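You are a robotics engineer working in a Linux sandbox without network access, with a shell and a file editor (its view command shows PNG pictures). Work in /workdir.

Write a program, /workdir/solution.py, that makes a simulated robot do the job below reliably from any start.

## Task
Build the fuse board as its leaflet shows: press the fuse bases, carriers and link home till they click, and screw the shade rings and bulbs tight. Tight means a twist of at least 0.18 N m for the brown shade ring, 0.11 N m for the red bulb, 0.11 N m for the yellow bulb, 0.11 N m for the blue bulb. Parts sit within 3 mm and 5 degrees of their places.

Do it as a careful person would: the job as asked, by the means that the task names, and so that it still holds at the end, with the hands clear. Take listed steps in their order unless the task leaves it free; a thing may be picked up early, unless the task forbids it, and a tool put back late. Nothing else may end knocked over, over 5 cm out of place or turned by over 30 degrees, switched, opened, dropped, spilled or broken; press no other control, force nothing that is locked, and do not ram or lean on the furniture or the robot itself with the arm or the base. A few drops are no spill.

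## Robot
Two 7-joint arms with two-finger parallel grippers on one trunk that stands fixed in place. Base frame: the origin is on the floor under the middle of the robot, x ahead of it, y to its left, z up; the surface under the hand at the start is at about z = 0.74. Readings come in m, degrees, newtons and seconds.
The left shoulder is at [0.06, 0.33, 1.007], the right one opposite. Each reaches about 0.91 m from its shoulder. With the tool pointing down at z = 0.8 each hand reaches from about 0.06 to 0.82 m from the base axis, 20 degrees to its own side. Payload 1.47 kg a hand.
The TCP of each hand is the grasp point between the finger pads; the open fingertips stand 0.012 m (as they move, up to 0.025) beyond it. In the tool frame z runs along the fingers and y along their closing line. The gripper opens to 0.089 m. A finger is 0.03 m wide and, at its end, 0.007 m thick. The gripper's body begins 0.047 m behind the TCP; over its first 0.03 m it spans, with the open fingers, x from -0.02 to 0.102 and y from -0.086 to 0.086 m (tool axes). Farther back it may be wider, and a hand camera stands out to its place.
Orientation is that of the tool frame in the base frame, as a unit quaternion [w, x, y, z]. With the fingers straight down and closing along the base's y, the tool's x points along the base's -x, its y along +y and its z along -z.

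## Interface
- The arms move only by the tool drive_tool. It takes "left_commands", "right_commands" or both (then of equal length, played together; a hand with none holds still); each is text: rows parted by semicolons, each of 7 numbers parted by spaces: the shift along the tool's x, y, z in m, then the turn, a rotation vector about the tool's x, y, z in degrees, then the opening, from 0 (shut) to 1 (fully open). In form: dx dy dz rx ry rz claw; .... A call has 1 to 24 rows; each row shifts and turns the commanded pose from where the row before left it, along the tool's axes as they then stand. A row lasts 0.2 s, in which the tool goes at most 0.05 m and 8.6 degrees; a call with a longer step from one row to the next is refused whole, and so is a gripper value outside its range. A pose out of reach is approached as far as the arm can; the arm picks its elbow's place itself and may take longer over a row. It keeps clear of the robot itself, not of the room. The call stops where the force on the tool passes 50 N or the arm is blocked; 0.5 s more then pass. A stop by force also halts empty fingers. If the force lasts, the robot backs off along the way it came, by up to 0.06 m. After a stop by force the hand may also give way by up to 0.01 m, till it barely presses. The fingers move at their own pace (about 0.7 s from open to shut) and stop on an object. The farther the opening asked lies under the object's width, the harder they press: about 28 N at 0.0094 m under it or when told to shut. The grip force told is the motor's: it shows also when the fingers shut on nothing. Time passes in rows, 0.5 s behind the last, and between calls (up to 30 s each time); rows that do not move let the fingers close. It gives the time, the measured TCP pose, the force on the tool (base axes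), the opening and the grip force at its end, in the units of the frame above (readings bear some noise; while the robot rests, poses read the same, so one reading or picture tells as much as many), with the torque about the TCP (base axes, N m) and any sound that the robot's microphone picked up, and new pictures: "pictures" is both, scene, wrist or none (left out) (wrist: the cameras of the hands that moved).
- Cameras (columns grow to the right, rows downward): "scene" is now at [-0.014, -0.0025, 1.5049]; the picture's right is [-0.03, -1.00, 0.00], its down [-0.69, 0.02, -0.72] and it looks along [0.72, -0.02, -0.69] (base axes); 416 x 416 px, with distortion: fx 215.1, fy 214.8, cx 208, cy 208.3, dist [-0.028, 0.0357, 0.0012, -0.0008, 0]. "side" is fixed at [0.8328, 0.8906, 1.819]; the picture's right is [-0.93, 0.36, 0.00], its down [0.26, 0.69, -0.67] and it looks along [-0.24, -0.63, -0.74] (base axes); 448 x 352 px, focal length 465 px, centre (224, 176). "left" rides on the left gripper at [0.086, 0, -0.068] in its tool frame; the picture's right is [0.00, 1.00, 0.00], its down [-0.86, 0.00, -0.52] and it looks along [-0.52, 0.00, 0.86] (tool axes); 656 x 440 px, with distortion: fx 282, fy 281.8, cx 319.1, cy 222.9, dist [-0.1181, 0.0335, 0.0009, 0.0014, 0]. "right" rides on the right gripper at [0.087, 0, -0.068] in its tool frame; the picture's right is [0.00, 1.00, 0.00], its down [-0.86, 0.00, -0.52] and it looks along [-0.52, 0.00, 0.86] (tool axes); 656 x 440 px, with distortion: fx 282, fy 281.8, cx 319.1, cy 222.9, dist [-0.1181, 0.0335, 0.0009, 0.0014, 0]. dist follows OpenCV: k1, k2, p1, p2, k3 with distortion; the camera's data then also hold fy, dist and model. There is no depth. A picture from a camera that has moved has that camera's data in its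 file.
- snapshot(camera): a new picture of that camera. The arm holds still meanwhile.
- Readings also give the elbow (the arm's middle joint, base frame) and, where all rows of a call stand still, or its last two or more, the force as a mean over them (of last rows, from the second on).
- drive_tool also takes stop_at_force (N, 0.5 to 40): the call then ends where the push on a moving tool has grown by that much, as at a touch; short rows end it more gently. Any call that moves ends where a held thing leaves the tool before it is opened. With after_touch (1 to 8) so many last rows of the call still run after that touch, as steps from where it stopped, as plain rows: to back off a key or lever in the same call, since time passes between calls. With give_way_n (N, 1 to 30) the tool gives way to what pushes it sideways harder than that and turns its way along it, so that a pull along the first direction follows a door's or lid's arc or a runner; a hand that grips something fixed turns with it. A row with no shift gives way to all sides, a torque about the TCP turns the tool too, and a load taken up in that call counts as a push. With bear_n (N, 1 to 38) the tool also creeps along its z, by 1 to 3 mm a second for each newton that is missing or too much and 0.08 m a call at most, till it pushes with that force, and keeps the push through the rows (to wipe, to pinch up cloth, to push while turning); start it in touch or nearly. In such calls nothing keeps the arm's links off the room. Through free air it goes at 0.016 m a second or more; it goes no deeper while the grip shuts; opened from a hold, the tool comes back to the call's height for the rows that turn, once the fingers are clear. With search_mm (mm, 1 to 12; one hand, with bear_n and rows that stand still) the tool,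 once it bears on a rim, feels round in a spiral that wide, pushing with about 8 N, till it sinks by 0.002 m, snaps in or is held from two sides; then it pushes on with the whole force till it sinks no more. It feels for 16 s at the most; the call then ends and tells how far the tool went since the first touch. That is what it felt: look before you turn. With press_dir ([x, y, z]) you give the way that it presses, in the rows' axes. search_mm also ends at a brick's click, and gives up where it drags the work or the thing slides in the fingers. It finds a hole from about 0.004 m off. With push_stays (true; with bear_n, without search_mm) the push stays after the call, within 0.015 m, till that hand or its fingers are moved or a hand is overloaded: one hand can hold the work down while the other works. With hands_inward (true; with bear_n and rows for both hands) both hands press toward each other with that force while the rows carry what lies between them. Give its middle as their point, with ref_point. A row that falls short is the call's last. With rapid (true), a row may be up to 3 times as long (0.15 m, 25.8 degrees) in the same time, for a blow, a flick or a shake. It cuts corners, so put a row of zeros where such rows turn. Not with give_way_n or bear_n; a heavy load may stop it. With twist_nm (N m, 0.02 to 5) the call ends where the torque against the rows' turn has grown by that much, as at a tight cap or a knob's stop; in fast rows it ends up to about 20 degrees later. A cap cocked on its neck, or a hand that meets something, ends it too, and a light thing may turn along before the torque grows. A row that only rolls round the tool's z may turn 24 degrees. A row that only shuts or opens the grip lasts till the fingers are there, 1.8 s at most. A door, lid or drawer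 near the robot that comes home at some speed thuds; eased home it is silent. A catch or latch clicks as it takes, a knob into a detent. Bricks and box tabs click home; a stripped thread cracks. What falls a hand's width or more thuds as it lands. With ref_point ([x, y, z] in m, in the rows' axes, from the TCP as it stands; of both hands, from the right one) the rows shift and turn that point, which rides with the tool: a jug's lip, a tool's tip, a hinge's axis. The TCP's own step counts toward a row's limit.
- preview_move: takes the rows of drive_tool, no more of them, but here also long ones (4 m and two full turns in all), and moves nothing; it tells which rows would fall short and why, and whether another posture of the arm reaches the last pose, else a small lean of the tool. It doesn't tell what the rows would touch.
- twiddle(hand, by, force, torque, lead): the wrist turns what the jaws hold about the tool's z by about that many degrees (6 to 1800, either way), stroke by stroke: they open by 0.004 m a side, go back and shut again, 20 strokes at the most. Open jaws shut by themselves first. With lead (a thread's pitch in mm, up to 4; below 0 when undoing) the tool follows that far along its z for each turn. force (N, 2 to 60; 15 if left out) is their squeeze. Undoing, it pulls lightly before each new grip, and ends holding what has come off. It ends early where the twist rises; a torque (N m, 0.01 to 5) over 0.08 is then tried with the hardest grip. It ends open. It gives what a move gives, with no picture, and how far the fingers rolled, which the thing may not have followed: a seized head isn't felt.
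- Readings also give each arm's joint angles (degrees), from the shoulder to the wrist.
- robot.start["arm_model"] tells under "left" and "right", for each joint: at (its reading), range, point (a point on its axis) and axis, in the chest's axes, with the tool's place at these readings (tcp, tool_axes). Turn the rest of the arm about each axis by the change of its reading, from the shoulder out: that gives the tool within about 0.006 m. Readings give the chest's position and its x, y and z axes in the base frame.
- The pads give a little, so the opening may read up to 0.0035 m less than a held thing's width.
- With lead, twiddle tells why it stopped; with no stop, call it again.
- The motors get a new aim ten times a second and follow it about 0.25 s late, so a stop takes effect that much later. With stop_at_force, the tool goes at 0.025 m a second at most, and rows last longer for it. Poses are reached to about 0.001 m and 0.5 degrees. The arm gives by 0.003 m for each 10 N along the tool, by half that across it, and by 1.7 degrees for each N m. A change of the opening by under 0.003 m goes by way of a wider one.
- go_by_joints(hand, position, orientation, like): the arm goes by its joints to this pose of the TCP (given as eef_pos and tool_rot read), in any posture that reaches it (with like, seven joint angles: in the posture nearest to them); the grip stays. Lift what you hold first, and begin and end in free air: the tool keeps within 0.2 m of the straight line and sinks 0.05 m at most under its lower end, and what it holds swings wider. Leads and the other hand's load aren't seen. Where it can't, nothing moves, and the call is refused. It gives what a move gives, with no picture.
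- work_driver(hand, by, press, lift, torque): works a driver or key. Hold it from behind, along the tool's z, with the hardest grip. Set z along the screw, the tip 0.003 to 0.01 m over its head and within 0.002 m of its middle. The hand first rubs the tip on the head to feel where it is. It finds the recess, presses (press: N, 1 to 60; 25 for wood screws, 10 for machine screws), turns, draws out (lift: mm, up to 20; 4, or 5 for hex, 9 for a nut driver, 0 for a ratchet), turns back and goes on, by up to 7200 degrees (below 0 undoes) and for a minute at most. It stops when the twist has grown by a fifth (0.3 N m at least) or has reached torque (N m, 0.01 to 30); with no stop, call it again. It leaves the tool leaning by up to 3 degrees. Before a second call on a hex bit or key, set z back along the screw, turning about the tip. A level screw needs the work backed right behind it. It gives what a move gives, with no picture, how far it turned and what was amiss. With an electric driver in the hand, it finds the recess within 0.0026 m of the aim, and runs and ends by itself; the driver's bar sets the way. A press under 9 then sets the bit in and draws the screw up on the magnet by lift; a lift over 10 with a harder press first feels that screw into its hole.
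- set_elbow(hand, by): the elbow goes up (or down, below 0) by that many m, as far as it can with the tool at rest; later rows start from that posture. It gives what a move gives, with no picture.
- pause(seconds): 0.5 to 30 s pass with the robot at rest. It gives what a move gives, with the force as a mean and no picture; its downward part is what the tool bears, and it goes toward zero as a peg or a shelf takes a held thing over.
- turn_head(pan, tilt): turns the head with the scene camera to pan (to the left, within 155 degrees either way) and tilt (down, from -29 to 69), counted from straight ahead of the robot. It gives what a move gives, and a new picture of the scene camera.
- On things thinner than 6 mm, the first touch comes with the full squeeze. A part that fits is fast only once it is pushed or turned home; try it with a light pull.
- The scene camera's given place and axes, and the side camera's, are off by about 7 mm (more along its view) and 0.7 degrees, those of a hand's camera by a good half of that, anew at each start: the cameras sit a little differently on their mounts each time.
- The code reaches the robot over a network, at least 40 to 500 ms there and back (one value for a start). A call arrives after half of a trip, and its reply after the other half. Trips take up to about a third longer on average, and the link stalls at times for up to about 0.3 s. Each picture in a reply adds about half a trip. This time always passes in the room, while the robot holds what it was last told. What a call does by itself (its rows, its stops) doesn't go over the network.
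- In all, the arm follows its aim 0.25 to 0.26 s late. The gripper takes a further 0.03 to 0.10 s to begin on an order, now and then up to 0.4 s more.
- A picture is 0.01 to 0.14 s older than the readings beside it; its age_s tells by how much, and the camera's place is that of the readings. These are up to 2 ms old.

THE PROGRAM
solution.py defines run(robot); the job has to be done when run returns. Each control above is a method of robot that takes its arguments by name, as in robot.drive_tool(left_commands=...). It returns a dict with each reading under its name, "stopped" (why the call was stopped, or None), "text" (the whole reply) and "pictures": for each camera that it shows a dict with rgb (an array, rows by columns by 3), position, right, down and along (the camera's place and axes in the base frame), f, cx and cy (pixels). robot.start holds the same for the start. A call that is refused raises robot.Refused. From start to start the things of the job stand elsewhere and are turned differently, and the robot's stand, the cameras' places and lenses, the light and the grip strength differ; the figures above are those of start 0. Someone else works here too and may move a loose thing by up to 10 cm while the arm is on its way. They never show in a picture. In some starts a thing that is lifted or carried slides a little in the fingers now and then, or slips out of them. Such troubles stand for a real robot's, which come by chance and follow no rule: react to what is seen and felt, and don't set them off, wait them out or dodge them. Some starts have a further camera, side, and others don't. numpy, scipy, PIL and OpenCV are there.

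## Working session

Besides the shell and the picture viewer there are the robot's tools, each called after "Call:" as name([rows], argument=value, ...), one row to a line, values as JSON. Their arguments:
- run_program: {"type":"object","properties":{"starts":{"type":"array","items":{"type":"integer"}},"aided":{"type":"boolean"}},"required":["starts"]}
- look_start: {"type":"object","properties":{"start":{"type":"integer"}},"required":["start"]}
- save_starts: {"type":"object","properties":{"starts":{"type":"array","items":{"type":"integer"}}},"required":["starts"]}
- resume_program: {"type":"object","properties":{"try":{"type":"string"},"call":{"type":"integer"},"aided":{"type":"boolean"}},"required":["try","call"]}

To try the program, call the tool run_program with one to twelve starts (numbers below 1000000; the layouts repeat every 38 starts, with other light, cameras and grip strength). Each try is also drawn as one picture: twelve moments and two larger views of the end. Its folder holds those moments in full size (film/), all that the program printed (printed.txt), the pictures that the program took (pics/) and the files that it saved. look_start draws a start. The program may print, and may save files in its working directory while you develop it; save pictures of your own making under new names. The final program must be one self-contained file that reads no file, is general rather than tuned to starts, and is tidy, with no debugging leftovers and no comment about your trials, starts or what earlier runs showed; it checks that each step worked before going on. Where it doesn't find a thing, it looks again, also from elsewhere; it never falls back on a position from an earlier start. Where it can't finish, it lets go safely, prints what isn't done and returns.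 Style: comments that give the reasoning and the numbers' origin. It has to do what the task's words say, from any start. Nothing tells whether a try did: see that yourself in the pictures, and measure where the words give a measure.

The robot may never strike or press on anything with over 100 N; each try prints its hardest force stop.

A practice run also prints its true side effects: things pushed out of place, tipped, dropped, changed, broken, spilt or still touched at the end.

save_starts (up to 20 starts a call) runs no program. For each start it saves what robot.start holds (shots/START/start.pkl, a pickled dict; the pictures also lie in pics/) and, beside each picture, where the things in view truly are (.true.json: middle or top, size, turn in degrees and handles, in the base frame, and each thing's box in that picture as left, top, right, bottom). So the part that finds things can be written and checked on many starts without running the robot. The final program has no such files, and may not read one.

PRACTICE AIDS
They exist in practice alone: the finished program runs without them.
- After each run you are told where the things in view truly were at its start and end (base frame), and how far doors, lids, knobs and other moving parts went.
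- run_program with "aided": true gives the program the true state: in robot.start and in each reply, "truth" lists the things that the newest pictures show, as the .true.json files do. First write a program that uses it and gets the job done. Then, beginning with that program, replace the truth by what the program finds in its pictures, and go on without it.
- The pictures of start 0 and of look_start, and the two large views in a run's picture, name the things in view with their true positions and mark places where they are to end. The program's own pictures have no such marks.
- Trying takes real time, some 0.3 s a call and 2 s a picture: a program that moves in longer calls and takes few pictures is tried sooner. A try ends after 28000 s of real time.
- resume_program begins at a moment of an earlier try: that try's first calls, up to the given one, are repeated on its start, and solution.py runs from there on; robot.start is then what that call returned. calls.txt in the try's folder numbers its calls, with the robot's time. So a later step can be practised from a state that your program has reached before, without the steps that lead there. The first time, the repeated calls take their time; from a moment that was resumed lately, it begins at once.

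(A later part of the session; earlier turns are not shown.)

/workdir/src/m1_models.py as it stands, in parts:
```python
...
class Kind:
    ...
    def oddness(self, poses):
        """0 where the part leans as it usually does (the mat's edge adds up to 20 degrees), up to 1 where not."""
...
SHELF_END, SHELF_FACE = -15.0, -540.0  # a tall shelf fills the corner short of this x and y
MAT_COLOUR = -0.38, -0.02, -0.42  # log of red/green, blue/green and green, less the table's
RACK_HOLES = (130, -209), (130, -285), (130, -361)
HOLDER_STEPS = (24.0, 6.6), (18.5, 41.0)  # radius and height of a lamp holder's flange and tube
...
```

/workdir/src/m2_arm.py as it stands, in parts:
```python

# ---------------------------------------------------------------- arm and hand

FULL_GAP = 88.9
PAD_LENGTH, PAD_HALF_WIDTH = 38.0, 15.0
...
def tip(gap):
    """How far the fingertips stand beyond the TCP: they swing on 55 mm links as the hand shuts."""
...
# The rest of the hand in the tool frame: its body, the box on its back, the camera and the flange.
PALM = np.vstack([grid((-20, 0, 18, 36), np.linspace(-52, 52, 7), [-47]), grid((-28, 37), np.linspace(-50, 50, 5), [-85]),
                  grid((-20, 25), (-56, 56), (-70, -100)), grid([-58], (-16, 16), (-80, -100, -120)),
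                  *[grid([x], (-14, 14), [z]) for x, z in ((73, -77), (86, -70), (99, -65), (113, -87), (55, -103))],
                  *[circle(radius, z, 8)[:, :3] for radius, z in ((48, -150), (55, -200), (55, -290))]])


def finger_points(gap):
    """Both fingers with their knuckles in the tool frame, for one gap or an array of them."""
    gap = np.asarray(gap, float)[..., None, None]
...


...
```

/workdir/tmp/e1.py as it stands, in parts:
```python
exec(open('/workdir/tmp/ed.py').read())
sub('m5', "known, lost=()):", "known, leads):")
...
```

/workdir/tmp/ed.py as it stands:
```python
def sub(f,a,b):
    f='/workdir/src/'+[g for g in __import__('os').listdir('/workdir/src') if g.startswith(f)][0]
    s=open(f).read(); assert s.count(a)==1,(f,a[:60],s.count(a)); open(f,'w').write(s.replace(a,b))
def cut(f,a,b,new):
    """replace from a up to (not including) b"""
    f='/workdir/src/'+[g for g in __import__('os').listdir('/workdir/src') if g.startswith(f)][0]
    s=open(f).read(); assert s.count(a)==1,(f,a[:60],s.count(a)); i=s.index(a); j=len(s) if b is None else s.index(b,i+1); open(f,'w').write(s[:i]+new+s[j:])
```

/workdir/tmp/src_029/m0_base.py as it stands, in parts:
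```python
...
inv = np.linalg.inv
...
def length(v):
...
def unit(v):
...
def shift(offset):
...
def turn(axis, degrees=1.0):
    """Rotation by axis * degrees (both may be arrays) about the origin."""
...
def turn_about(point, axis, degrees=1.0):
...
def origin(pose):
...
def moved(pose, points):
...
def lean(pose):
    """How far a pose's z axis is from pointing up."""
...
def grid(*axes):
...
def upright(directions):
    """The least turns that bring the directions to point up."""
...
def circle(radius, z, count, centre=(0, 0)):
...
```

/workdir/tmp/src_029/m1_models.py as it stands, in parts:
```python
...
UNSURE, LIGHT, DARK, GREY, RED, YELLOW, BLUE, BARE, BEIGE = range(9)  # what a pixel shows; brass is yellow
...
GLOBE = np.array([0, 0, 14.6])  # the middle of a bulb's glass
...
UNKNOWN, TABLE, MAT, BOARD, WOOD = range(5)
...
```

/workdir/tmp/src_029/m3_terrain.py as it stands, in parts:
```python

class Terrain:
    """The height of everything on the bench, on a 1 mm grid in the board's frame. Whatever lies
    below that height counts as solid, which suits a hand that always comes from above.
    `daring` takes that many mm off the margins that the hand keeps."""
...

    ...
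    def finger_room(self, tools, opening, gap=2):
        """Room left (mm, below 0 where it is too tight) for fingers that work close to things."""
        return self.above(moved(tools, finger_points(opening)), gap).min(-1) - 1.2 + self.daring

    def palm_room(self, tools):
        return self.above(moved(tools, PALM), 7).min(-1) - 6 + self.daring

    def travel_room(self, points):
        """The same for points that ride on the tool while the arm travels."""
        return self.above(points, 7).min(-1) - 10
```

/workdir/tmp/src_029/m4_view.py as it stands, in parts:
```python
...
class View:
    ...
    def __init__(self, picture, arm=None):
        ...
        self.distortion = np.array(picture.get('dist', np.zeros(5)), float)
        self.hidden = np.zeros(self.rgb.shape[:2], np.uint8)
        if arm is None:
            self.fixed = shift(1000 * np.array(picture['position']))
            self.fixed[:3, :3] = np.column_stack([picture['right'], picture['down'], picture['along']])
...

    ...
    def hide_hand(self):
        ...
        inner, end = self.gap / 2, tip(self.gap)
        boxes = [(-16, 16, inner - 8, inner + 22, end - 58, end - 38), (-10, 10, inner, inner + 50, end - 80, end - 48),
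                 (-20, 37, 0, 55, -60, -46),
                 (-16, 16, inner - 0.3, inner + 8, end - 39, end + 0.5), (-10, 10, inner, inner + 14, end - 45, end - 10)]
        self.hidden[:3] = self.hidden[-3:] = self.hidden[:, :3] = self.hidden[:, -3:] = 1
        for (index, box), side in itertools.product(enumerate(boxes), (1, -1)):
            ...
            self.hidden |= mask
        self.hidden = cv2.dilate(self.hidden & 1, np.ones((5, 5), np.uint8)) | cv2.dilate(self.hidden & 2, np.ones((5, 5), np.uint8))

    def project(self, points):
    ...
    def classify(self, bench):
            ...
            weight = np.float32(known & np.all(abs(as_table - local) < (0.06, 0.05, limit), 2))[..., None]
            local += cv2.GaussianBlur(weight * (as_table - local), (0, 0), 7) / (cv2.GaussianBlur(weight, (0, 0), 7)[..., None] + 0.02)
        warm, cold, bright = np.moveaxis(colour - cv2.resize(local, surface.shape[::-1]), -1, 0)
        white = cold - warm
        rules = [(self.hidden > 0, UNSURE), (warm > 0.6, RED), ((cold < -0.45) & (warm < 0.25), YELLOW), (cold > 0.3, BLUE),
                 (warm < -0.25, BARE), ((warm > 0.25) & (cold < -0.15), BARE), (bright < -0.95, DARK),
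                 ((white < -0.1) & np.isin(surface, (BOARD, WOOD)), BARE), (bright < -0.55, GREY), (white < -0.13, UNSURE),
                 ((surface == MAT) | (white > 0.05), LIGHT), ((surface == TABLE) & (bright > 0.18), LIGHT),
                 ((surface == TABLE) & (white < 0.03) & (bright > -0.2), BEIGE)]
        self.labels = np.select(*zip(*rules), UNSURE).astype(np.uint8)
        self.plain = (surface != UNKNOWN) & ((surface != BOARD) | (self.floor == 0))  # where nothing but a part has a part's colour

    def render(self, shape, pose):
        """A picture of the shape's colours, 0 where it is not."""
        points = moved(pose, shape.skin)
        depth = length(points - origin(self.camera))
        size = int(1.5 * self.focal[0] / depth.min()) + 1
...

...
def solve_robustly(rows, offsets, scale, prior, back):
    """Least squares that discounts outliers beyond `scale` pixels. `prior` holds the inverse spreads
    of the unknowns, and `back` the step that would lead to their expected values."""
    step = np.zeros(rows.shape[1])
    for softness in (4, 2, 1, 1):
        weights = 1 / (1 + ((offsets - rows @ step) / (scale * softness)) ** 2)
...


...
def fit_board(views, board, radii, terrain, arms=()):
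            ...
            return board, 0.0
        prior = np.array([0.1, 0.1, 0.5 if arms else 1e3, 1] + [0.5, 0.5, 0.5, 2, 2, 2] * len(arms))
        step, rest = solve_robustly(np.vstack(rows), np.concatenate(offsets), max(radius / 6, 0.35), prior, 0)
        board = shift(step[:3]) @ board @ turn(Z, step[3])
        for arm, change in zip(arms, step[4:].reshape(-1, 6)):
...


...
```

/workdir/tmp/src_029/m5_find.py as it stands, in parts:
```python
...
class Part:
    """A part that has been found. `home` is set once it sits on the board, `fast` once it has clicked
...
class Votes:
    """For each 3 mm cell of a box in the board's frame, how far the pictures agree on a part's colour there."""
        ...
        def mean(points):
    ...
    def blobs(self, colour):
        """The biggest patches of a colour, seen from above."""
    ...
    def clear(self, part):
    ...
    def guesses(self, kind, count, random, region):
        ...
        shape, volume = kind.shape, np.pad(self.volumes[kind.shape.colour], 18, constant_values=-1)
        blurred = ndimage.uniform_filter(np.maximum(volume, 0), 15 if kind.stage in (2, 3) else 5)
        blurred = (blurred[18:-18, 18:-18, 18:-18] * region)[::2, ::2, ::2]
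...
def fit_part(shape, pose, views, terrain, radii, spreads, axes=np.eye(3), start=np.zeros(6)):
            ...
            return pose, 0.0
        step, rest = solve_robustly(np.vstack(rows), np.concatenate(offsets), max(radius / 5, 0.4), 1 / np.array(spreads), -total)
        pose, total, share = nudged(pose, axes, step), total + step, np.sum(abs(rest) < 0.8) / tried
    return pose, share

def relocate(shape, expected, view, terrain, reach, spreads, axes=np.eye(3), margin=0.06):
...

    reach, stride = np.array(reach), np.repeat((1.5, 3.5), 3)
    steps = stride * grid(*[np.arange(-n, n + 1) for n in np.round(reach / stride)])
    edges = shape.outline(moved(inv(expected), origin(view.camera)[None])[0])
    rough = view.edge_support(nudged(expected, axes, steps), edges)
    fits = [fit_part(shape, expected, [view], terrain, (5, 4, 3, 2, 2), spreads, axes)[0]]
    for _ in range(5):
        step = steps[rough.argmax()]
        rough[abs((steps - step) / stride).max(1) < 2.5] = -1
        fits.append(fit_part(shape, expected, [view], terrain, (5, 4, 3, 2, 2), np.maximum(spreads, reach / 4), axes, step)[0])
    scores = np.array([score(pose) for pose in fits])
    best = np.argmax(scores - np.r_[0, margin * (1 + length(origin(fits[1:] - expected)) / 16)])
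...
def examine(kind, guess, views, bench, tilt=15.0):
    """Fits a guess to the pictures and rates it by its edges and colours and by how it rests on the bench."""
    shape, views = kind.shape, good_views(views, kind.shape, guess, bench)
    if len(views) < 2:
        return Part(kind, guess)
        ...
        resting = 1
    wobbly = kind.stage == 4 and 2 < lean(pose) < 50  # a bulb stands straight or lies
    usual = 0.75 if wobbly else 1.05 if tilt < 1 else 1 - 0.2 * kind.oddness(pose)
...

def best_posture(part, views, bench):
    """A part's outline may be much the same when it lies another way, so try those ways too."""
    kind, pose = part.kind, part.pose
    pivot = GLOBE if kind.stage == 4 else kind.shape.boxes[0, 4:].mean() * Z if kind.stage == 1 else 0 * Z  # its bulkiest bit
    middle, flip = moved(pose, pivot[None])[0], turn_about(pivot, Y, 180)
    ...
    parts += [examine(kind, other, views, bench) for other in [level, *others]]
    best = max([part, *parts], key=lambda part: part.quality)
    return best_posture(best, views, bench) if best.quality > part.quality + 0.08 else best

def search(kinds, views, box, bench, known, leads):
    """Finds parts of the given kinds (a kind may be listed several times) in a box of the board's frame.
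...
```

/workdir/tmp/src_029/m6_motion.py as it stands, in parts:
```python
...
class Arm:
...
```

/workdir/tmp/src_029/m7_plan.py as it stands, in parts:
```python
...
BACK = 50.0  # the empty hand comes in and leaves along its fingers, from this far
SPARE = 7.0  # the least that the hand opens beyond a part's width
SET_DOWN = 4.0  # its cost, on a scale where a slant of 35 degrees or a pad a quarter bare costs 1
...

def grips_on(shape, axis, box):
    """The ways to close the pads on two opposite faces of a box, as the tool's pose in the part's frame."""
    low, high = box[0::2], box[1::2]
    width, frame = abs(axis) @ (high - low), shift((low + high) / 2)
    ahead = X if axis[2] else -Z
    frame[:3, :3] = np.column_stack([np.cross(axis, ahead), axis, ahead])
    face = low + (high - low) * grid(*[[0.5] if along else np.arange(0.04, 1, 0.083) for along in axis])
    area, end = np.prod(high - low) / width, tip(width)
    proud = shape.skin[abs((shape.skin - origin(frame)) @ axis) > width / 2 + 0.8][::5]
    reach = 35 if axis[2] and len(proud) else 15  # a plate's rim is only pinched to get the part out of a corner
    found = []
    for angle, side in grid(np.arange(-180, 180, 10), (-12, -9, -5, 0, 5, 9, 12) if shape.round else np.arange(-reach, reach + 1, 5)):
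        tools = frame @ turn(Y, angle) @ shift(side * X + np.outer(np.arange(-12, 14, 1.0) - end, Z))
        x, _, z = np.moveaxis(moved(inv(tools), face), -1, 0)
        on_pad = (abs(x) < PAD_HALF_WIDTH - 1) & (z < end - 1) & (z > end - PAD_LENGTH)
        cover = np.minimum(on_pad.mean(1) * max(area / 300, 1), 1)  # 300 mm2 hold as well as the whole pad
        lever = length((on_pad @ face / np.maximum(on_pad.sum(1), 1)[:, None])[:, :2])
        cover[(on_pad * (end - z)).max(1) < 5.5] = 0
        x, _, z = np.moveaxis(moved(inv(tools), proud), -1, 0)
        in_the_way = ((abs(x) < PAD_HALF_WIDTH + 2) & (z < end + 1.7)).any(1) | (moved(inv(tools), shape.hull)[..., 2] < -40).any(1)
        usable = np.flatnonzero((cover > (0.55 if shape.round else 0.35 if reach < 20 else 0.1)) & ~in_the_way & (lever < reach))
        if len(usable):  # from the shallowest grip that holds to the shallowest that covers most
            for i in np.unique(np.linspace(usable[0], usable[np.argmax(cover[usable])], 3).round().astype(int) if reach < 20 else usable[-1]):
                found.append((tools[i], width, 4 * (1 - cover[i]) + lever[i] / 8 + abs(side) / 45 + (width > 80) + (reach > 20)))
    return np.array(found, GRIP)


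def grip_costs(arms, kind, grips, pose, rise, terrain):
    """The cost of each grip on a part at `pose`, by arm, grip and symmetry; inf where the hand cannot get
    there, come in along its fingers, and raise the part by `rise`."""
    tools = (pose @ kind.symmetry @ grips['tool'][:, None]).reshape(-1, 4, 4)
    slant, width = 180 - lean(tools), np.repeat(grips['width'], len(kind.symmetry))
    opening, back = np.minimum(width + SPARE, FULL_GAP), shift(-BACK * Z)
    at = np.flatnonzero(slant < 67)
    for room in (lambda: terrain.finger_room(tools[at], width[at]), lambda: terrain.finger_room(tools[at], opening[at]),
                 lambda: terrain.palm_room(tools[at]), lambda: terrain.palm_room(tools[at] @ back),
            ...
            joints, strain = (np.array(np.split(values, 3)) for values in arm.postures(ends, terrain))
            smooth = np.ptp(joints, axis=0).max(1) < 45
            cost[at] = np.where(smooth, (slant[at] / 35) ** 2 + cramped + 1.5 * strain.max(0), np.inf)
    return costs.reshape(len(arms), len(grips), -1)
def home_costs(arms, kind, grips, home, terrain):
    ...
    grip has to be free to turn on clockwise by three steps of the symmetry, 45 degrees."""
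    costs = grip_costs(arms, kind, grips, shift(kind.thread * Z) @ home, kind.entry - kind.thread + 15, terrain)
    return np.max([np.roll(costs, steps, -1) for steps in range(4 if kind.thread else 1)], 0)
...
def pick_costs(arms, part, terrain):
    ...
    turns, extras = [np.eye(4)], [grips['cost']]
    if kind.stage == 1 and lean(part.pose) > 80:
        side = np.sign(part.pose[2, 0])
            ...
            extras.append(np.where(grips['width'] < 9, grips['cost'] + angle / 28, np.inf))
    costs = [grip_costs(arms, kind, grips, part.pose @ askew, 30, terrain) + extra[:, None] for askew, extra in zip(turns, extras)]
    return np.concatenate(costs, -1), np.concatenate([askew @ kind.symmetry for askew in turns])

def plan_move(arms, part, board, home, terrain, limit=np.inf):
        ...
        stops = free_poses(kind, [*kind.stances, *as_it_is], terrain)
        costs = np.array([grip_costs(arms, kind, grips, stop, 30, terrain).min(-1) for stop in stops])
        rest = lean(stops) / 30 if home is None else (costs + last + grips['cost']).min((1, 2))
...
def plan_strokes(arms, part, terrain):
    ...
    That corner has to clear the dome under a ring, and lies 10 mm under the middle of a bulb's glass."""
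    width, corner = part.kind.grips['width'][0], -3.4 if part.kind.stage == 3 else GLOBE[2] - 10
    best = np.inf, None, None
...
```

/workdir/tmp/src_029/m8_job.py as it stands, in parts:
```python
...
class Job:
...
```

```bash
cd /workdir && python3 - <<'EOF'
exec(open('/workdir/tmp/ed.py').read())
# ---- m2
cut('m2','PALM = np.vstack','def finger_points','''PALM = np.vstack([grid((-20, 0, 18, 36), np.linspace(-52, 52, 7), [-47]),
                  grid((-28, 37), np.linspace(-50, 50, 5), [-85]), grid((-20, 25), (-56, 56), (-70, -100)),
                  grid([-58], (-16, 16), (-80, -100, -120)),
                  *[grid([x], (-14, 14), [z]) for x, z in ((73, -77), (86, -70), (99, -65), (113, -87), (55, -103))],
                  *[circle(radius, z, 8)[:, :3] for radius, z in ((48, -150), (55, -200), (55, -290))]])


''')
sub('m2','''# ---------------------------------------------------------------- arm and hand
''','''# ---------------------------------------------------------------- arm and hand
# The hand's sizes are the task's figures, with the details measured in its own camera's pictures.
''')
# ---- m3
sub('m3','''
class Terrain:''','''

class Terrain:''')
sub('m3','''        """Room left (mm, below 0 where it is too tight) for fingers that work close to things."""''','''        """Room left (below 0 where it is too tight) for fingers that work close to things. Poses are reached
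        to about 1 mm, and that is the margin."""''')
sub('m3','''    def palm_room(self, tools):
''','''    def palm_room(self, tools):
        """The same for the hand's body, whose shape is known less well."""
''')
sub('m3','''        """The same for points that ride on the tool while the arm travels."""''','''        """The same for points that ride on the tool while the arm travels; the arm's model is good to 6 mm."""''')
# ---- m4
sub('m4','''        boxes = [(-16, 16, inner - 8, inner + 22, end - 58, end - 38), (-10, 10, inner, inner + 50, end - 80, end - 48),
                 (-20, 37, 0, 55, -60, -46),
                 (-16, 16, inner - 0.3, inner + 8, end - 39, end + 0.5), (-10, 10, inner, inner + 14, end - 45, end - 10)]
''','''        boxes = [(-16, 16, inner - 8, inner + 22, end - 58, end - 38),  # links
                 (-10, 10, inner, inner + 50, end - 80, end - 48),
                 (-20, 37, 0, 55, -60, -46),  # body
                 (-16, 16, inner - 0.3, inner + 8, end - 39, end + 0.5),  # pad and rib
                 (-10, 10, inner, inner + 14, end - 45, end - 10)]
''')
sub('m4','''        self.hidden = cv2.dilate(self.hidden & 1, np.ones((5, 5), np.uint8)) | cv2.dilate(self.hidden & 2, np.ones((5, 5), np.uint8))
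''','''        self.hidden = sum(cv2.dilate(self.hidden & bit, np.ones((5, 5), np.uint8)) for bit in (1, 2))
''')
sub('m4','''            local += cv2.GaussianBlur(weight * (as_table - local), (0, 0), 7) / (cv2.GaussianBlur(weight, (0, 0), 7)[..., None] + 0.02)
''','''            total = cv2.GaussianBlur(weight, (0, 0), 7)[..., None] + 0.02
            local += cv2.GaussianBlur(weight * (as_table - local), (0, 0), 7) / total
''')
cut('m4','        rules = [(self.hidden > 0','    def render','''        rules = [(self.hidden > 0, UNSURE),
                 (warm > 0.6, RED), ((cold < -0.45) & (warm < 0.25), YELLOW), (cold > 0.3, BLUE),
                 (warm < -0.25, BARE), ((warm > 0.25) & (cold < -0.15), BARE),  # the green mat, the brown board
                 (bright < -0.95, DARK), ((white < -0.1) & np.isin(surface, (BOARD, WOOD)), BARE),
                 (bright < -0.55, GREY), (white < -0.13, UNSURE),
                 ((surface == MAT) | (white > 0.05), LIGHT), ((surface == TABLE) & (bright > 0.18), LIGHT),
                 ((surface == TABLE) & (white < 0.03) & (bright > -0.2), BEIGE)]
        self.labels = np.select(*zip(*rules), UNSURE).astype(np.uint8)
        # Where the backdrop is plain, nothing but a part has a part's colour.
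        self.plain = (surface != UNKNOWN) & ((surface != BOARD) | (self.floor == 0))

''')
sub('m4','''        self.hidden = np.zeros(self.rgb.shape[:2], np.uint8)
''','''        self.hidden = np.zeros(self.rgb.shape[:2], np.uint8)
        self.labels = self.floor = self.plain = None  # set by classify
''')
sub('m1','''MAT_COLOUR = -0.38, -0.02, -0.42  # log of red/green, blue/green and green, less the table's
''','''TABLE_COLOUR = 0.11, -0.19, 5.0  # logs of red/green, blue/green and green; each camera's own is measured as it looks
MAT_COLOUR = -0.38, -0.02, -0.42  # the same, less the table's
''')
# ---- m5
sub('m5','15 if kind.stage in (2, 3) else 5)','15 if kind.stage in (DOME, RING) else 5)  # hollow ones')
sub('m5','''        step, rest = solve_robustly(np.vstack(rows), np.concatenate(offsets), max(radius / 5, 0.4), 1 / np.array(spreads), -total)
''','''        step, rest = solve_robustly(rows, offsets, max(radius / 5, 0.4), 1 / np.array(spreads), -total)
''')
sub('m4','''        step, rest = solve_robustly(np.vstack(rows), np.concatenate(offsets), max(radius / 6, 0.35), prior, 0)
''','''        step, rest = solve_robustly(rows, offsets, max(radius / 6, 0.35), prior, 0)
''')
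sub('m4','''    """Least squares that discounts outliers beyond `scale` pixels. `prior` holds the inverse spreads
    of the unknowns, and `back` the step that would lead to their expected values."""
    step = np.zeros(rows.shape[1])
''','''    """Least squares on lists of row blocks that discounts outliers beyond `scale` pixels. `prior` holds
    the inverse spreads of the unknowns, and `back` the step that would lead to their expected values."""
    rows, offsets = np.vstack(rows), np.concatenate(offsets)
    step = np.zeros(rows.shape[1])
''')
sub('m4','''        prior = np.array([0.1, 0.1, 0.5 if arms else 1e3, 1] + [0.5, 0.5, 0.5, 2, 2, 2] * len(arms))
''','''        # A hand camera sits some 2 mm and 0.5 degrees off its nominal mount. The board's height does not change.
        prior = np.array([0.1, 0.1, 0.5 if arms else 1e3, 1] + [0.5, 0.5, 0.5, 2, 2, 2] * len(arms))
''')
sub('m5','''        fits.append(fit_part(shape, expected, [view], terrain, (5, 4, 3, 2, 2), np.maximum(spreads, reach / 4), axes, step)[0])
''','''        fits.append(fit_part(shape, expected, [view], terrain, radii, np.maximum(spreads, reach / 4), axes, step)[0])
''')
sub('m5','''    fits = [fit_part(shape, expected, [view], terrain, (5, 4, 3, 2, 2), spreads, axes)[0]]
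''','''    fits = [fit_part(shape, expected, [view], terrain, radii, spreads, axes)[0]]
''')
sub('m5','''    reach, stride = np.array(reach), np.repeat((1.5, 3.5), 3)
''','''    radii = 5, 4, 3, 2, 2
    reach, stride = np.array(reach), np.repeat((1.5, 3.5), 3)  # a stride moves the edges by 2 to 3 pixels
''')
cut('m5','    wobbly = kind.stage == 4','def best_posture','''    wobbly = kind.stage == BULB and 2 < lean(pose) < 50  # a bulb stands straight or lies
    usual = 0.75 if wobbly else 1.05 if tilt < 1 else 1 - 0.2 * kind.oddness(pose)
    return Part(kind, pose, share * np.interp(agreement, (-0.3, 0.3, 1), (0, 0.85, 1)) * (1 - spill) * resting * usual)


''')
sub('m5','''    """Fits a guess to the pictures and rates it by its edges and colours and by how it rests on the bench."""
''','''    """Fits a guess to the pictures and rates it by its edges and colours and by how it rests on the bench.
    A true fit rates from about 0.55 to 0.9. With a `tilt` near 0 the guess keeps its lean."""
''')
cut('m5','    pivot = GLOBE if kind.stage == 4','    best = max([part, *parts]','''    pivot = GLOBE if kind.stage == BULB else kind.shape.boxes[0, 4:].mean() * Z if kind.stage == CARRIER else 0 * Z
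    middle, flip = moved(pose, pivot[None])[0], turn_about(pivot, Y, 180)  # its bulkiest bit stays where it is
    level = pose @ flip if lean(pose) > 90 and not kind.shape.round else pose
    level = shift(middle) @ upright(level[:3, 2]) @ shift(-middle) @ level
    if kind.stage == BULB:
        others = turn_about(middle, unit(circle(1, 0, 6)[:, :3]), np.full(6, 77.0)) @ level if lean(pose) > 30 else []
    else:
        others = pose @ turn_about(pivot, Y, {BASE: (90, 180, 270), CARRIER: (-30, 30, 180)}.get(kind.stage, (180,)))
    parts = [examine(kind, flat, views, bench, 0.02) for flat in [level] + [level @ flip] * (kind.stage == CARRIER)]
    parts += [examine(kind, other, views, bench) for other in [level, *others]]
''')
cut('m5','def search(kinds',None,'''def best_fit(kind, groups, views, bench, taken):
    """The best part that any of several groups of guesses leads to, away from the parts already taken; or None."""
    parts = []
    for guesses in groups:
        fits = [examine(kind, guess, views, bench) for guess in guesses]
        fits = [fit for fit in fits if all(length(origin(fit.pose - other.pose)) > 15 for other in taken)]
        best = max(fits, key=lambda fit: fit.quality, default=None)
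        if best and best.quality > 0.1:
            parts.append(best_posture(best, views, bench))
    return max(parts, key=lambda part: part.quality, default=None)


def search(kinds, views, box, bench, known, leads):
    """Finds parts of the given kinds (a kind may be listed several times) in a box of the board's frame.
    Bulky kinds go first and only sure fits are taken at first, as a small shape also fits inside a big part.
    `leads` are parts that were lost or seen too faintly; their places are tried too, and new ones are added."""
    if not kinds:
        return []
    votes, random, found = Votes(views, np.array(box), bench), np.random.default_rng(0), []
    kinds = sorted(kinds, key=lambda kind: (kind.shape.colour == DARK, -np.count_nonzero(kind.shape.cells)))
    for part in known:
        votes.clear(part)
    for limit, count, way in ((0.62, 3, 'quick'), (0.55, 8, 'thorough'), (0.45, 4, 'by patches')):
        for kind in list(kinds):
            regions = votes.blobs(kind.shape.colour) if way == 'by patches' else [1]
            groups = [votes.guesses(kind, count, random, region) for region in regions]
            if way == 'thorough':  # colours tell little on the holders, so half fitted parts are tried outright
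                rises = shift(np.outer(np.arange(2, kind.entry, 5), Z))
                groups.append([inv(bench.to_board) @ rise @ home for home in kind.homes for rise in rises])
            groups.append([lead.pose for lead in leads if lead.kind is kind][-2:])
            best = best_fit(kind, groups, views, bench, known + found)
            if best and best.quality > limit:
                kinds.remove(kind)
                found.append(best)
                votes.clear(best)
            elif best:
                leads.append(best)
    return found
''')
# ---- m7
cut('m7','def grips_on','def grip_costs','''def grips_on(shape, axis, box):
    """The ways to close the pads on two opposite faces of a box, as the tool's pose in the part's frame.
    A grip costs more the less of the face the pads cover, and the farther they are from the part's axis."""
    low, high = box[0::2], box[1::2]
    width, frame = abs(axis) @ (high - low), shift((low + high) / 2)
    ahead = X if axis[2] else -Z
    frame[:3, :3] = np.column_stack([np.cross(axis, ahead), axis, ahead])
    face = low + (high - low) * grid(*[[0.5] if along else np.arange(0.04, 1, 0.083) for along in axis])
    area, end = np.prod(high - low) / width, tip(width)
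    proud = shape.skin[abs((shape.skin - origin(frame)) @ axis) > width / 2 + 0.8][::5]
    pinch = bool(axis[2] and len(proud))  # a plate's rim is only pinched to get the part out of a corner
    reach, least_cover = (35, 0.1) if pinch else (15, 0.55 if shape.round else 0.35)
    sides = (-12, -9, -5, 0, 5, 9, 12) if shape.round else np.arange(-reach, reach + 1, 5)
    found = []
    for angle, side in grid(np.arange(-180, 180, 10), sides):
        tools = frame @ turn(Y, angle) @ shift(side * X + np.outer(np.arange(-12, 14, 1.0) - end, Z))
        x, _, z = np.moveaxis(moved(inv(tools), face), -1, 0)
        on_pad = (abs(x) < PAD_HALF_WIDTH - 1) & (z < end - 1) & (z > end - PAD_LENGTH)
        cover = np.minimum(on_pad.mean(1) * max(area / 300, 1), 1)  # 300 mm2 hold as well as the whole pad
        lever = length((on_pad @ face / np.maximum(on_pad.sum(1), 1)[:, None])[:, :2])
        cover[(on_pad * (end - z)).max(1) < 5.5] = 0  # the very tips do not hold
        x, _, z = np.moveaxis(moved(inv(tools), proud), -1, 0)
        in_the_way = ((abs(x) < PAD_HALF_WIDTH + 2) & (z < end + 1.7)).any(1)
        in_the_way |= (moved(inv(tools), shape.hull)[..., 2] < -40).any(1)  # the hand's body begins at -47
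        usable = np.flatnonzero((cover > least_cover) & ~in_the_way & (lever < reach))
        if len(usable):  # from the shallowest grip that holds to the shallowest that covers most
            depths = np.linspace(usable[0], usable[np.argmax(cover[usable])], 3).round().astype(int)
            for i in np.unique(usable[-1] if pinch else depths):
                cost = 4 * (1 - cover[i]) + lever[i] / 8 + abs(side) / 45 + (width > 80) + pinch
                found.append((tools[i], width, cost))
    return np.array(found, GRIP)


''')
sub('m7','if kind.stage == 1 and lean(part.pose) > 80','if kind.stage == CARRIER and lean(part.pose) > 80')
sub('m7','''    costs = [grip_costs(arms, kind, grips, part.pose @ askew, 30, terrain) + extra[:, None] for askew, extra in zip(turns, extras)]
''','''    costs = [grip_costs(arms, kind, grips, part.pose @ askew, LIFT, terrain) + extra[:, None]
             for askew, extra in zip(turns, extras)]
''')
sub('m7','grip_costs(arms, kind, grips, stop, 30, terrain)','grip_costs(arms, kind, grips, stop, LIFT, terrain)')
sub('m7','''SPARE = 7.0''','''LIFT = 30.0  # a part is picked up and set down straight over this height, which clears racks and rests
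HOVER = 15.0  # it waits this far over the rim of its place while its seat in the hand is measured
SPARE = 7.0''')
sub('m7','kind.entry - kind.thread + 15, terrain)','kind.entry - kind.thread + HOVER, terrain)')
sub('m7','''    costs = grip_costs(arms, kind, grips, shift(kind.thread * Z) @ home, kind.entry - kind.thread + HOVER, terrain)''','''    costs = grip_costs(arms, kind, grips, shift(kind.thread * Z) @ home, kind.entry - kind.thread + HOVER, terrain)''')
sub('m7','-3.4 if part.kind.stage == 3 else','-3.4 if part.kind.stage == RING else')
sub('m7','    at = np.flatnonzero(slant < 67)\n','    at = np.flatnonzero(slant < 67)  # any flatter, and the hand\'s body meets the bench\n')
sub('m7','            smooth = np.ptp(joints, axis=0).max(1) < 45\n','            smooth = np.ptp(joints, axis=0).max(1) < 45  # no joint flips on these short straight ways\n')
EOF
sed -n 1,20p src/m3_terrain.py | head -5
```

```text
class Terrain:
    """The height of everything on the bench, on a 1 mm grid in the board's frame. Whatever lies
    below that height counts as solid, which suits a hand that always comes from above.
```

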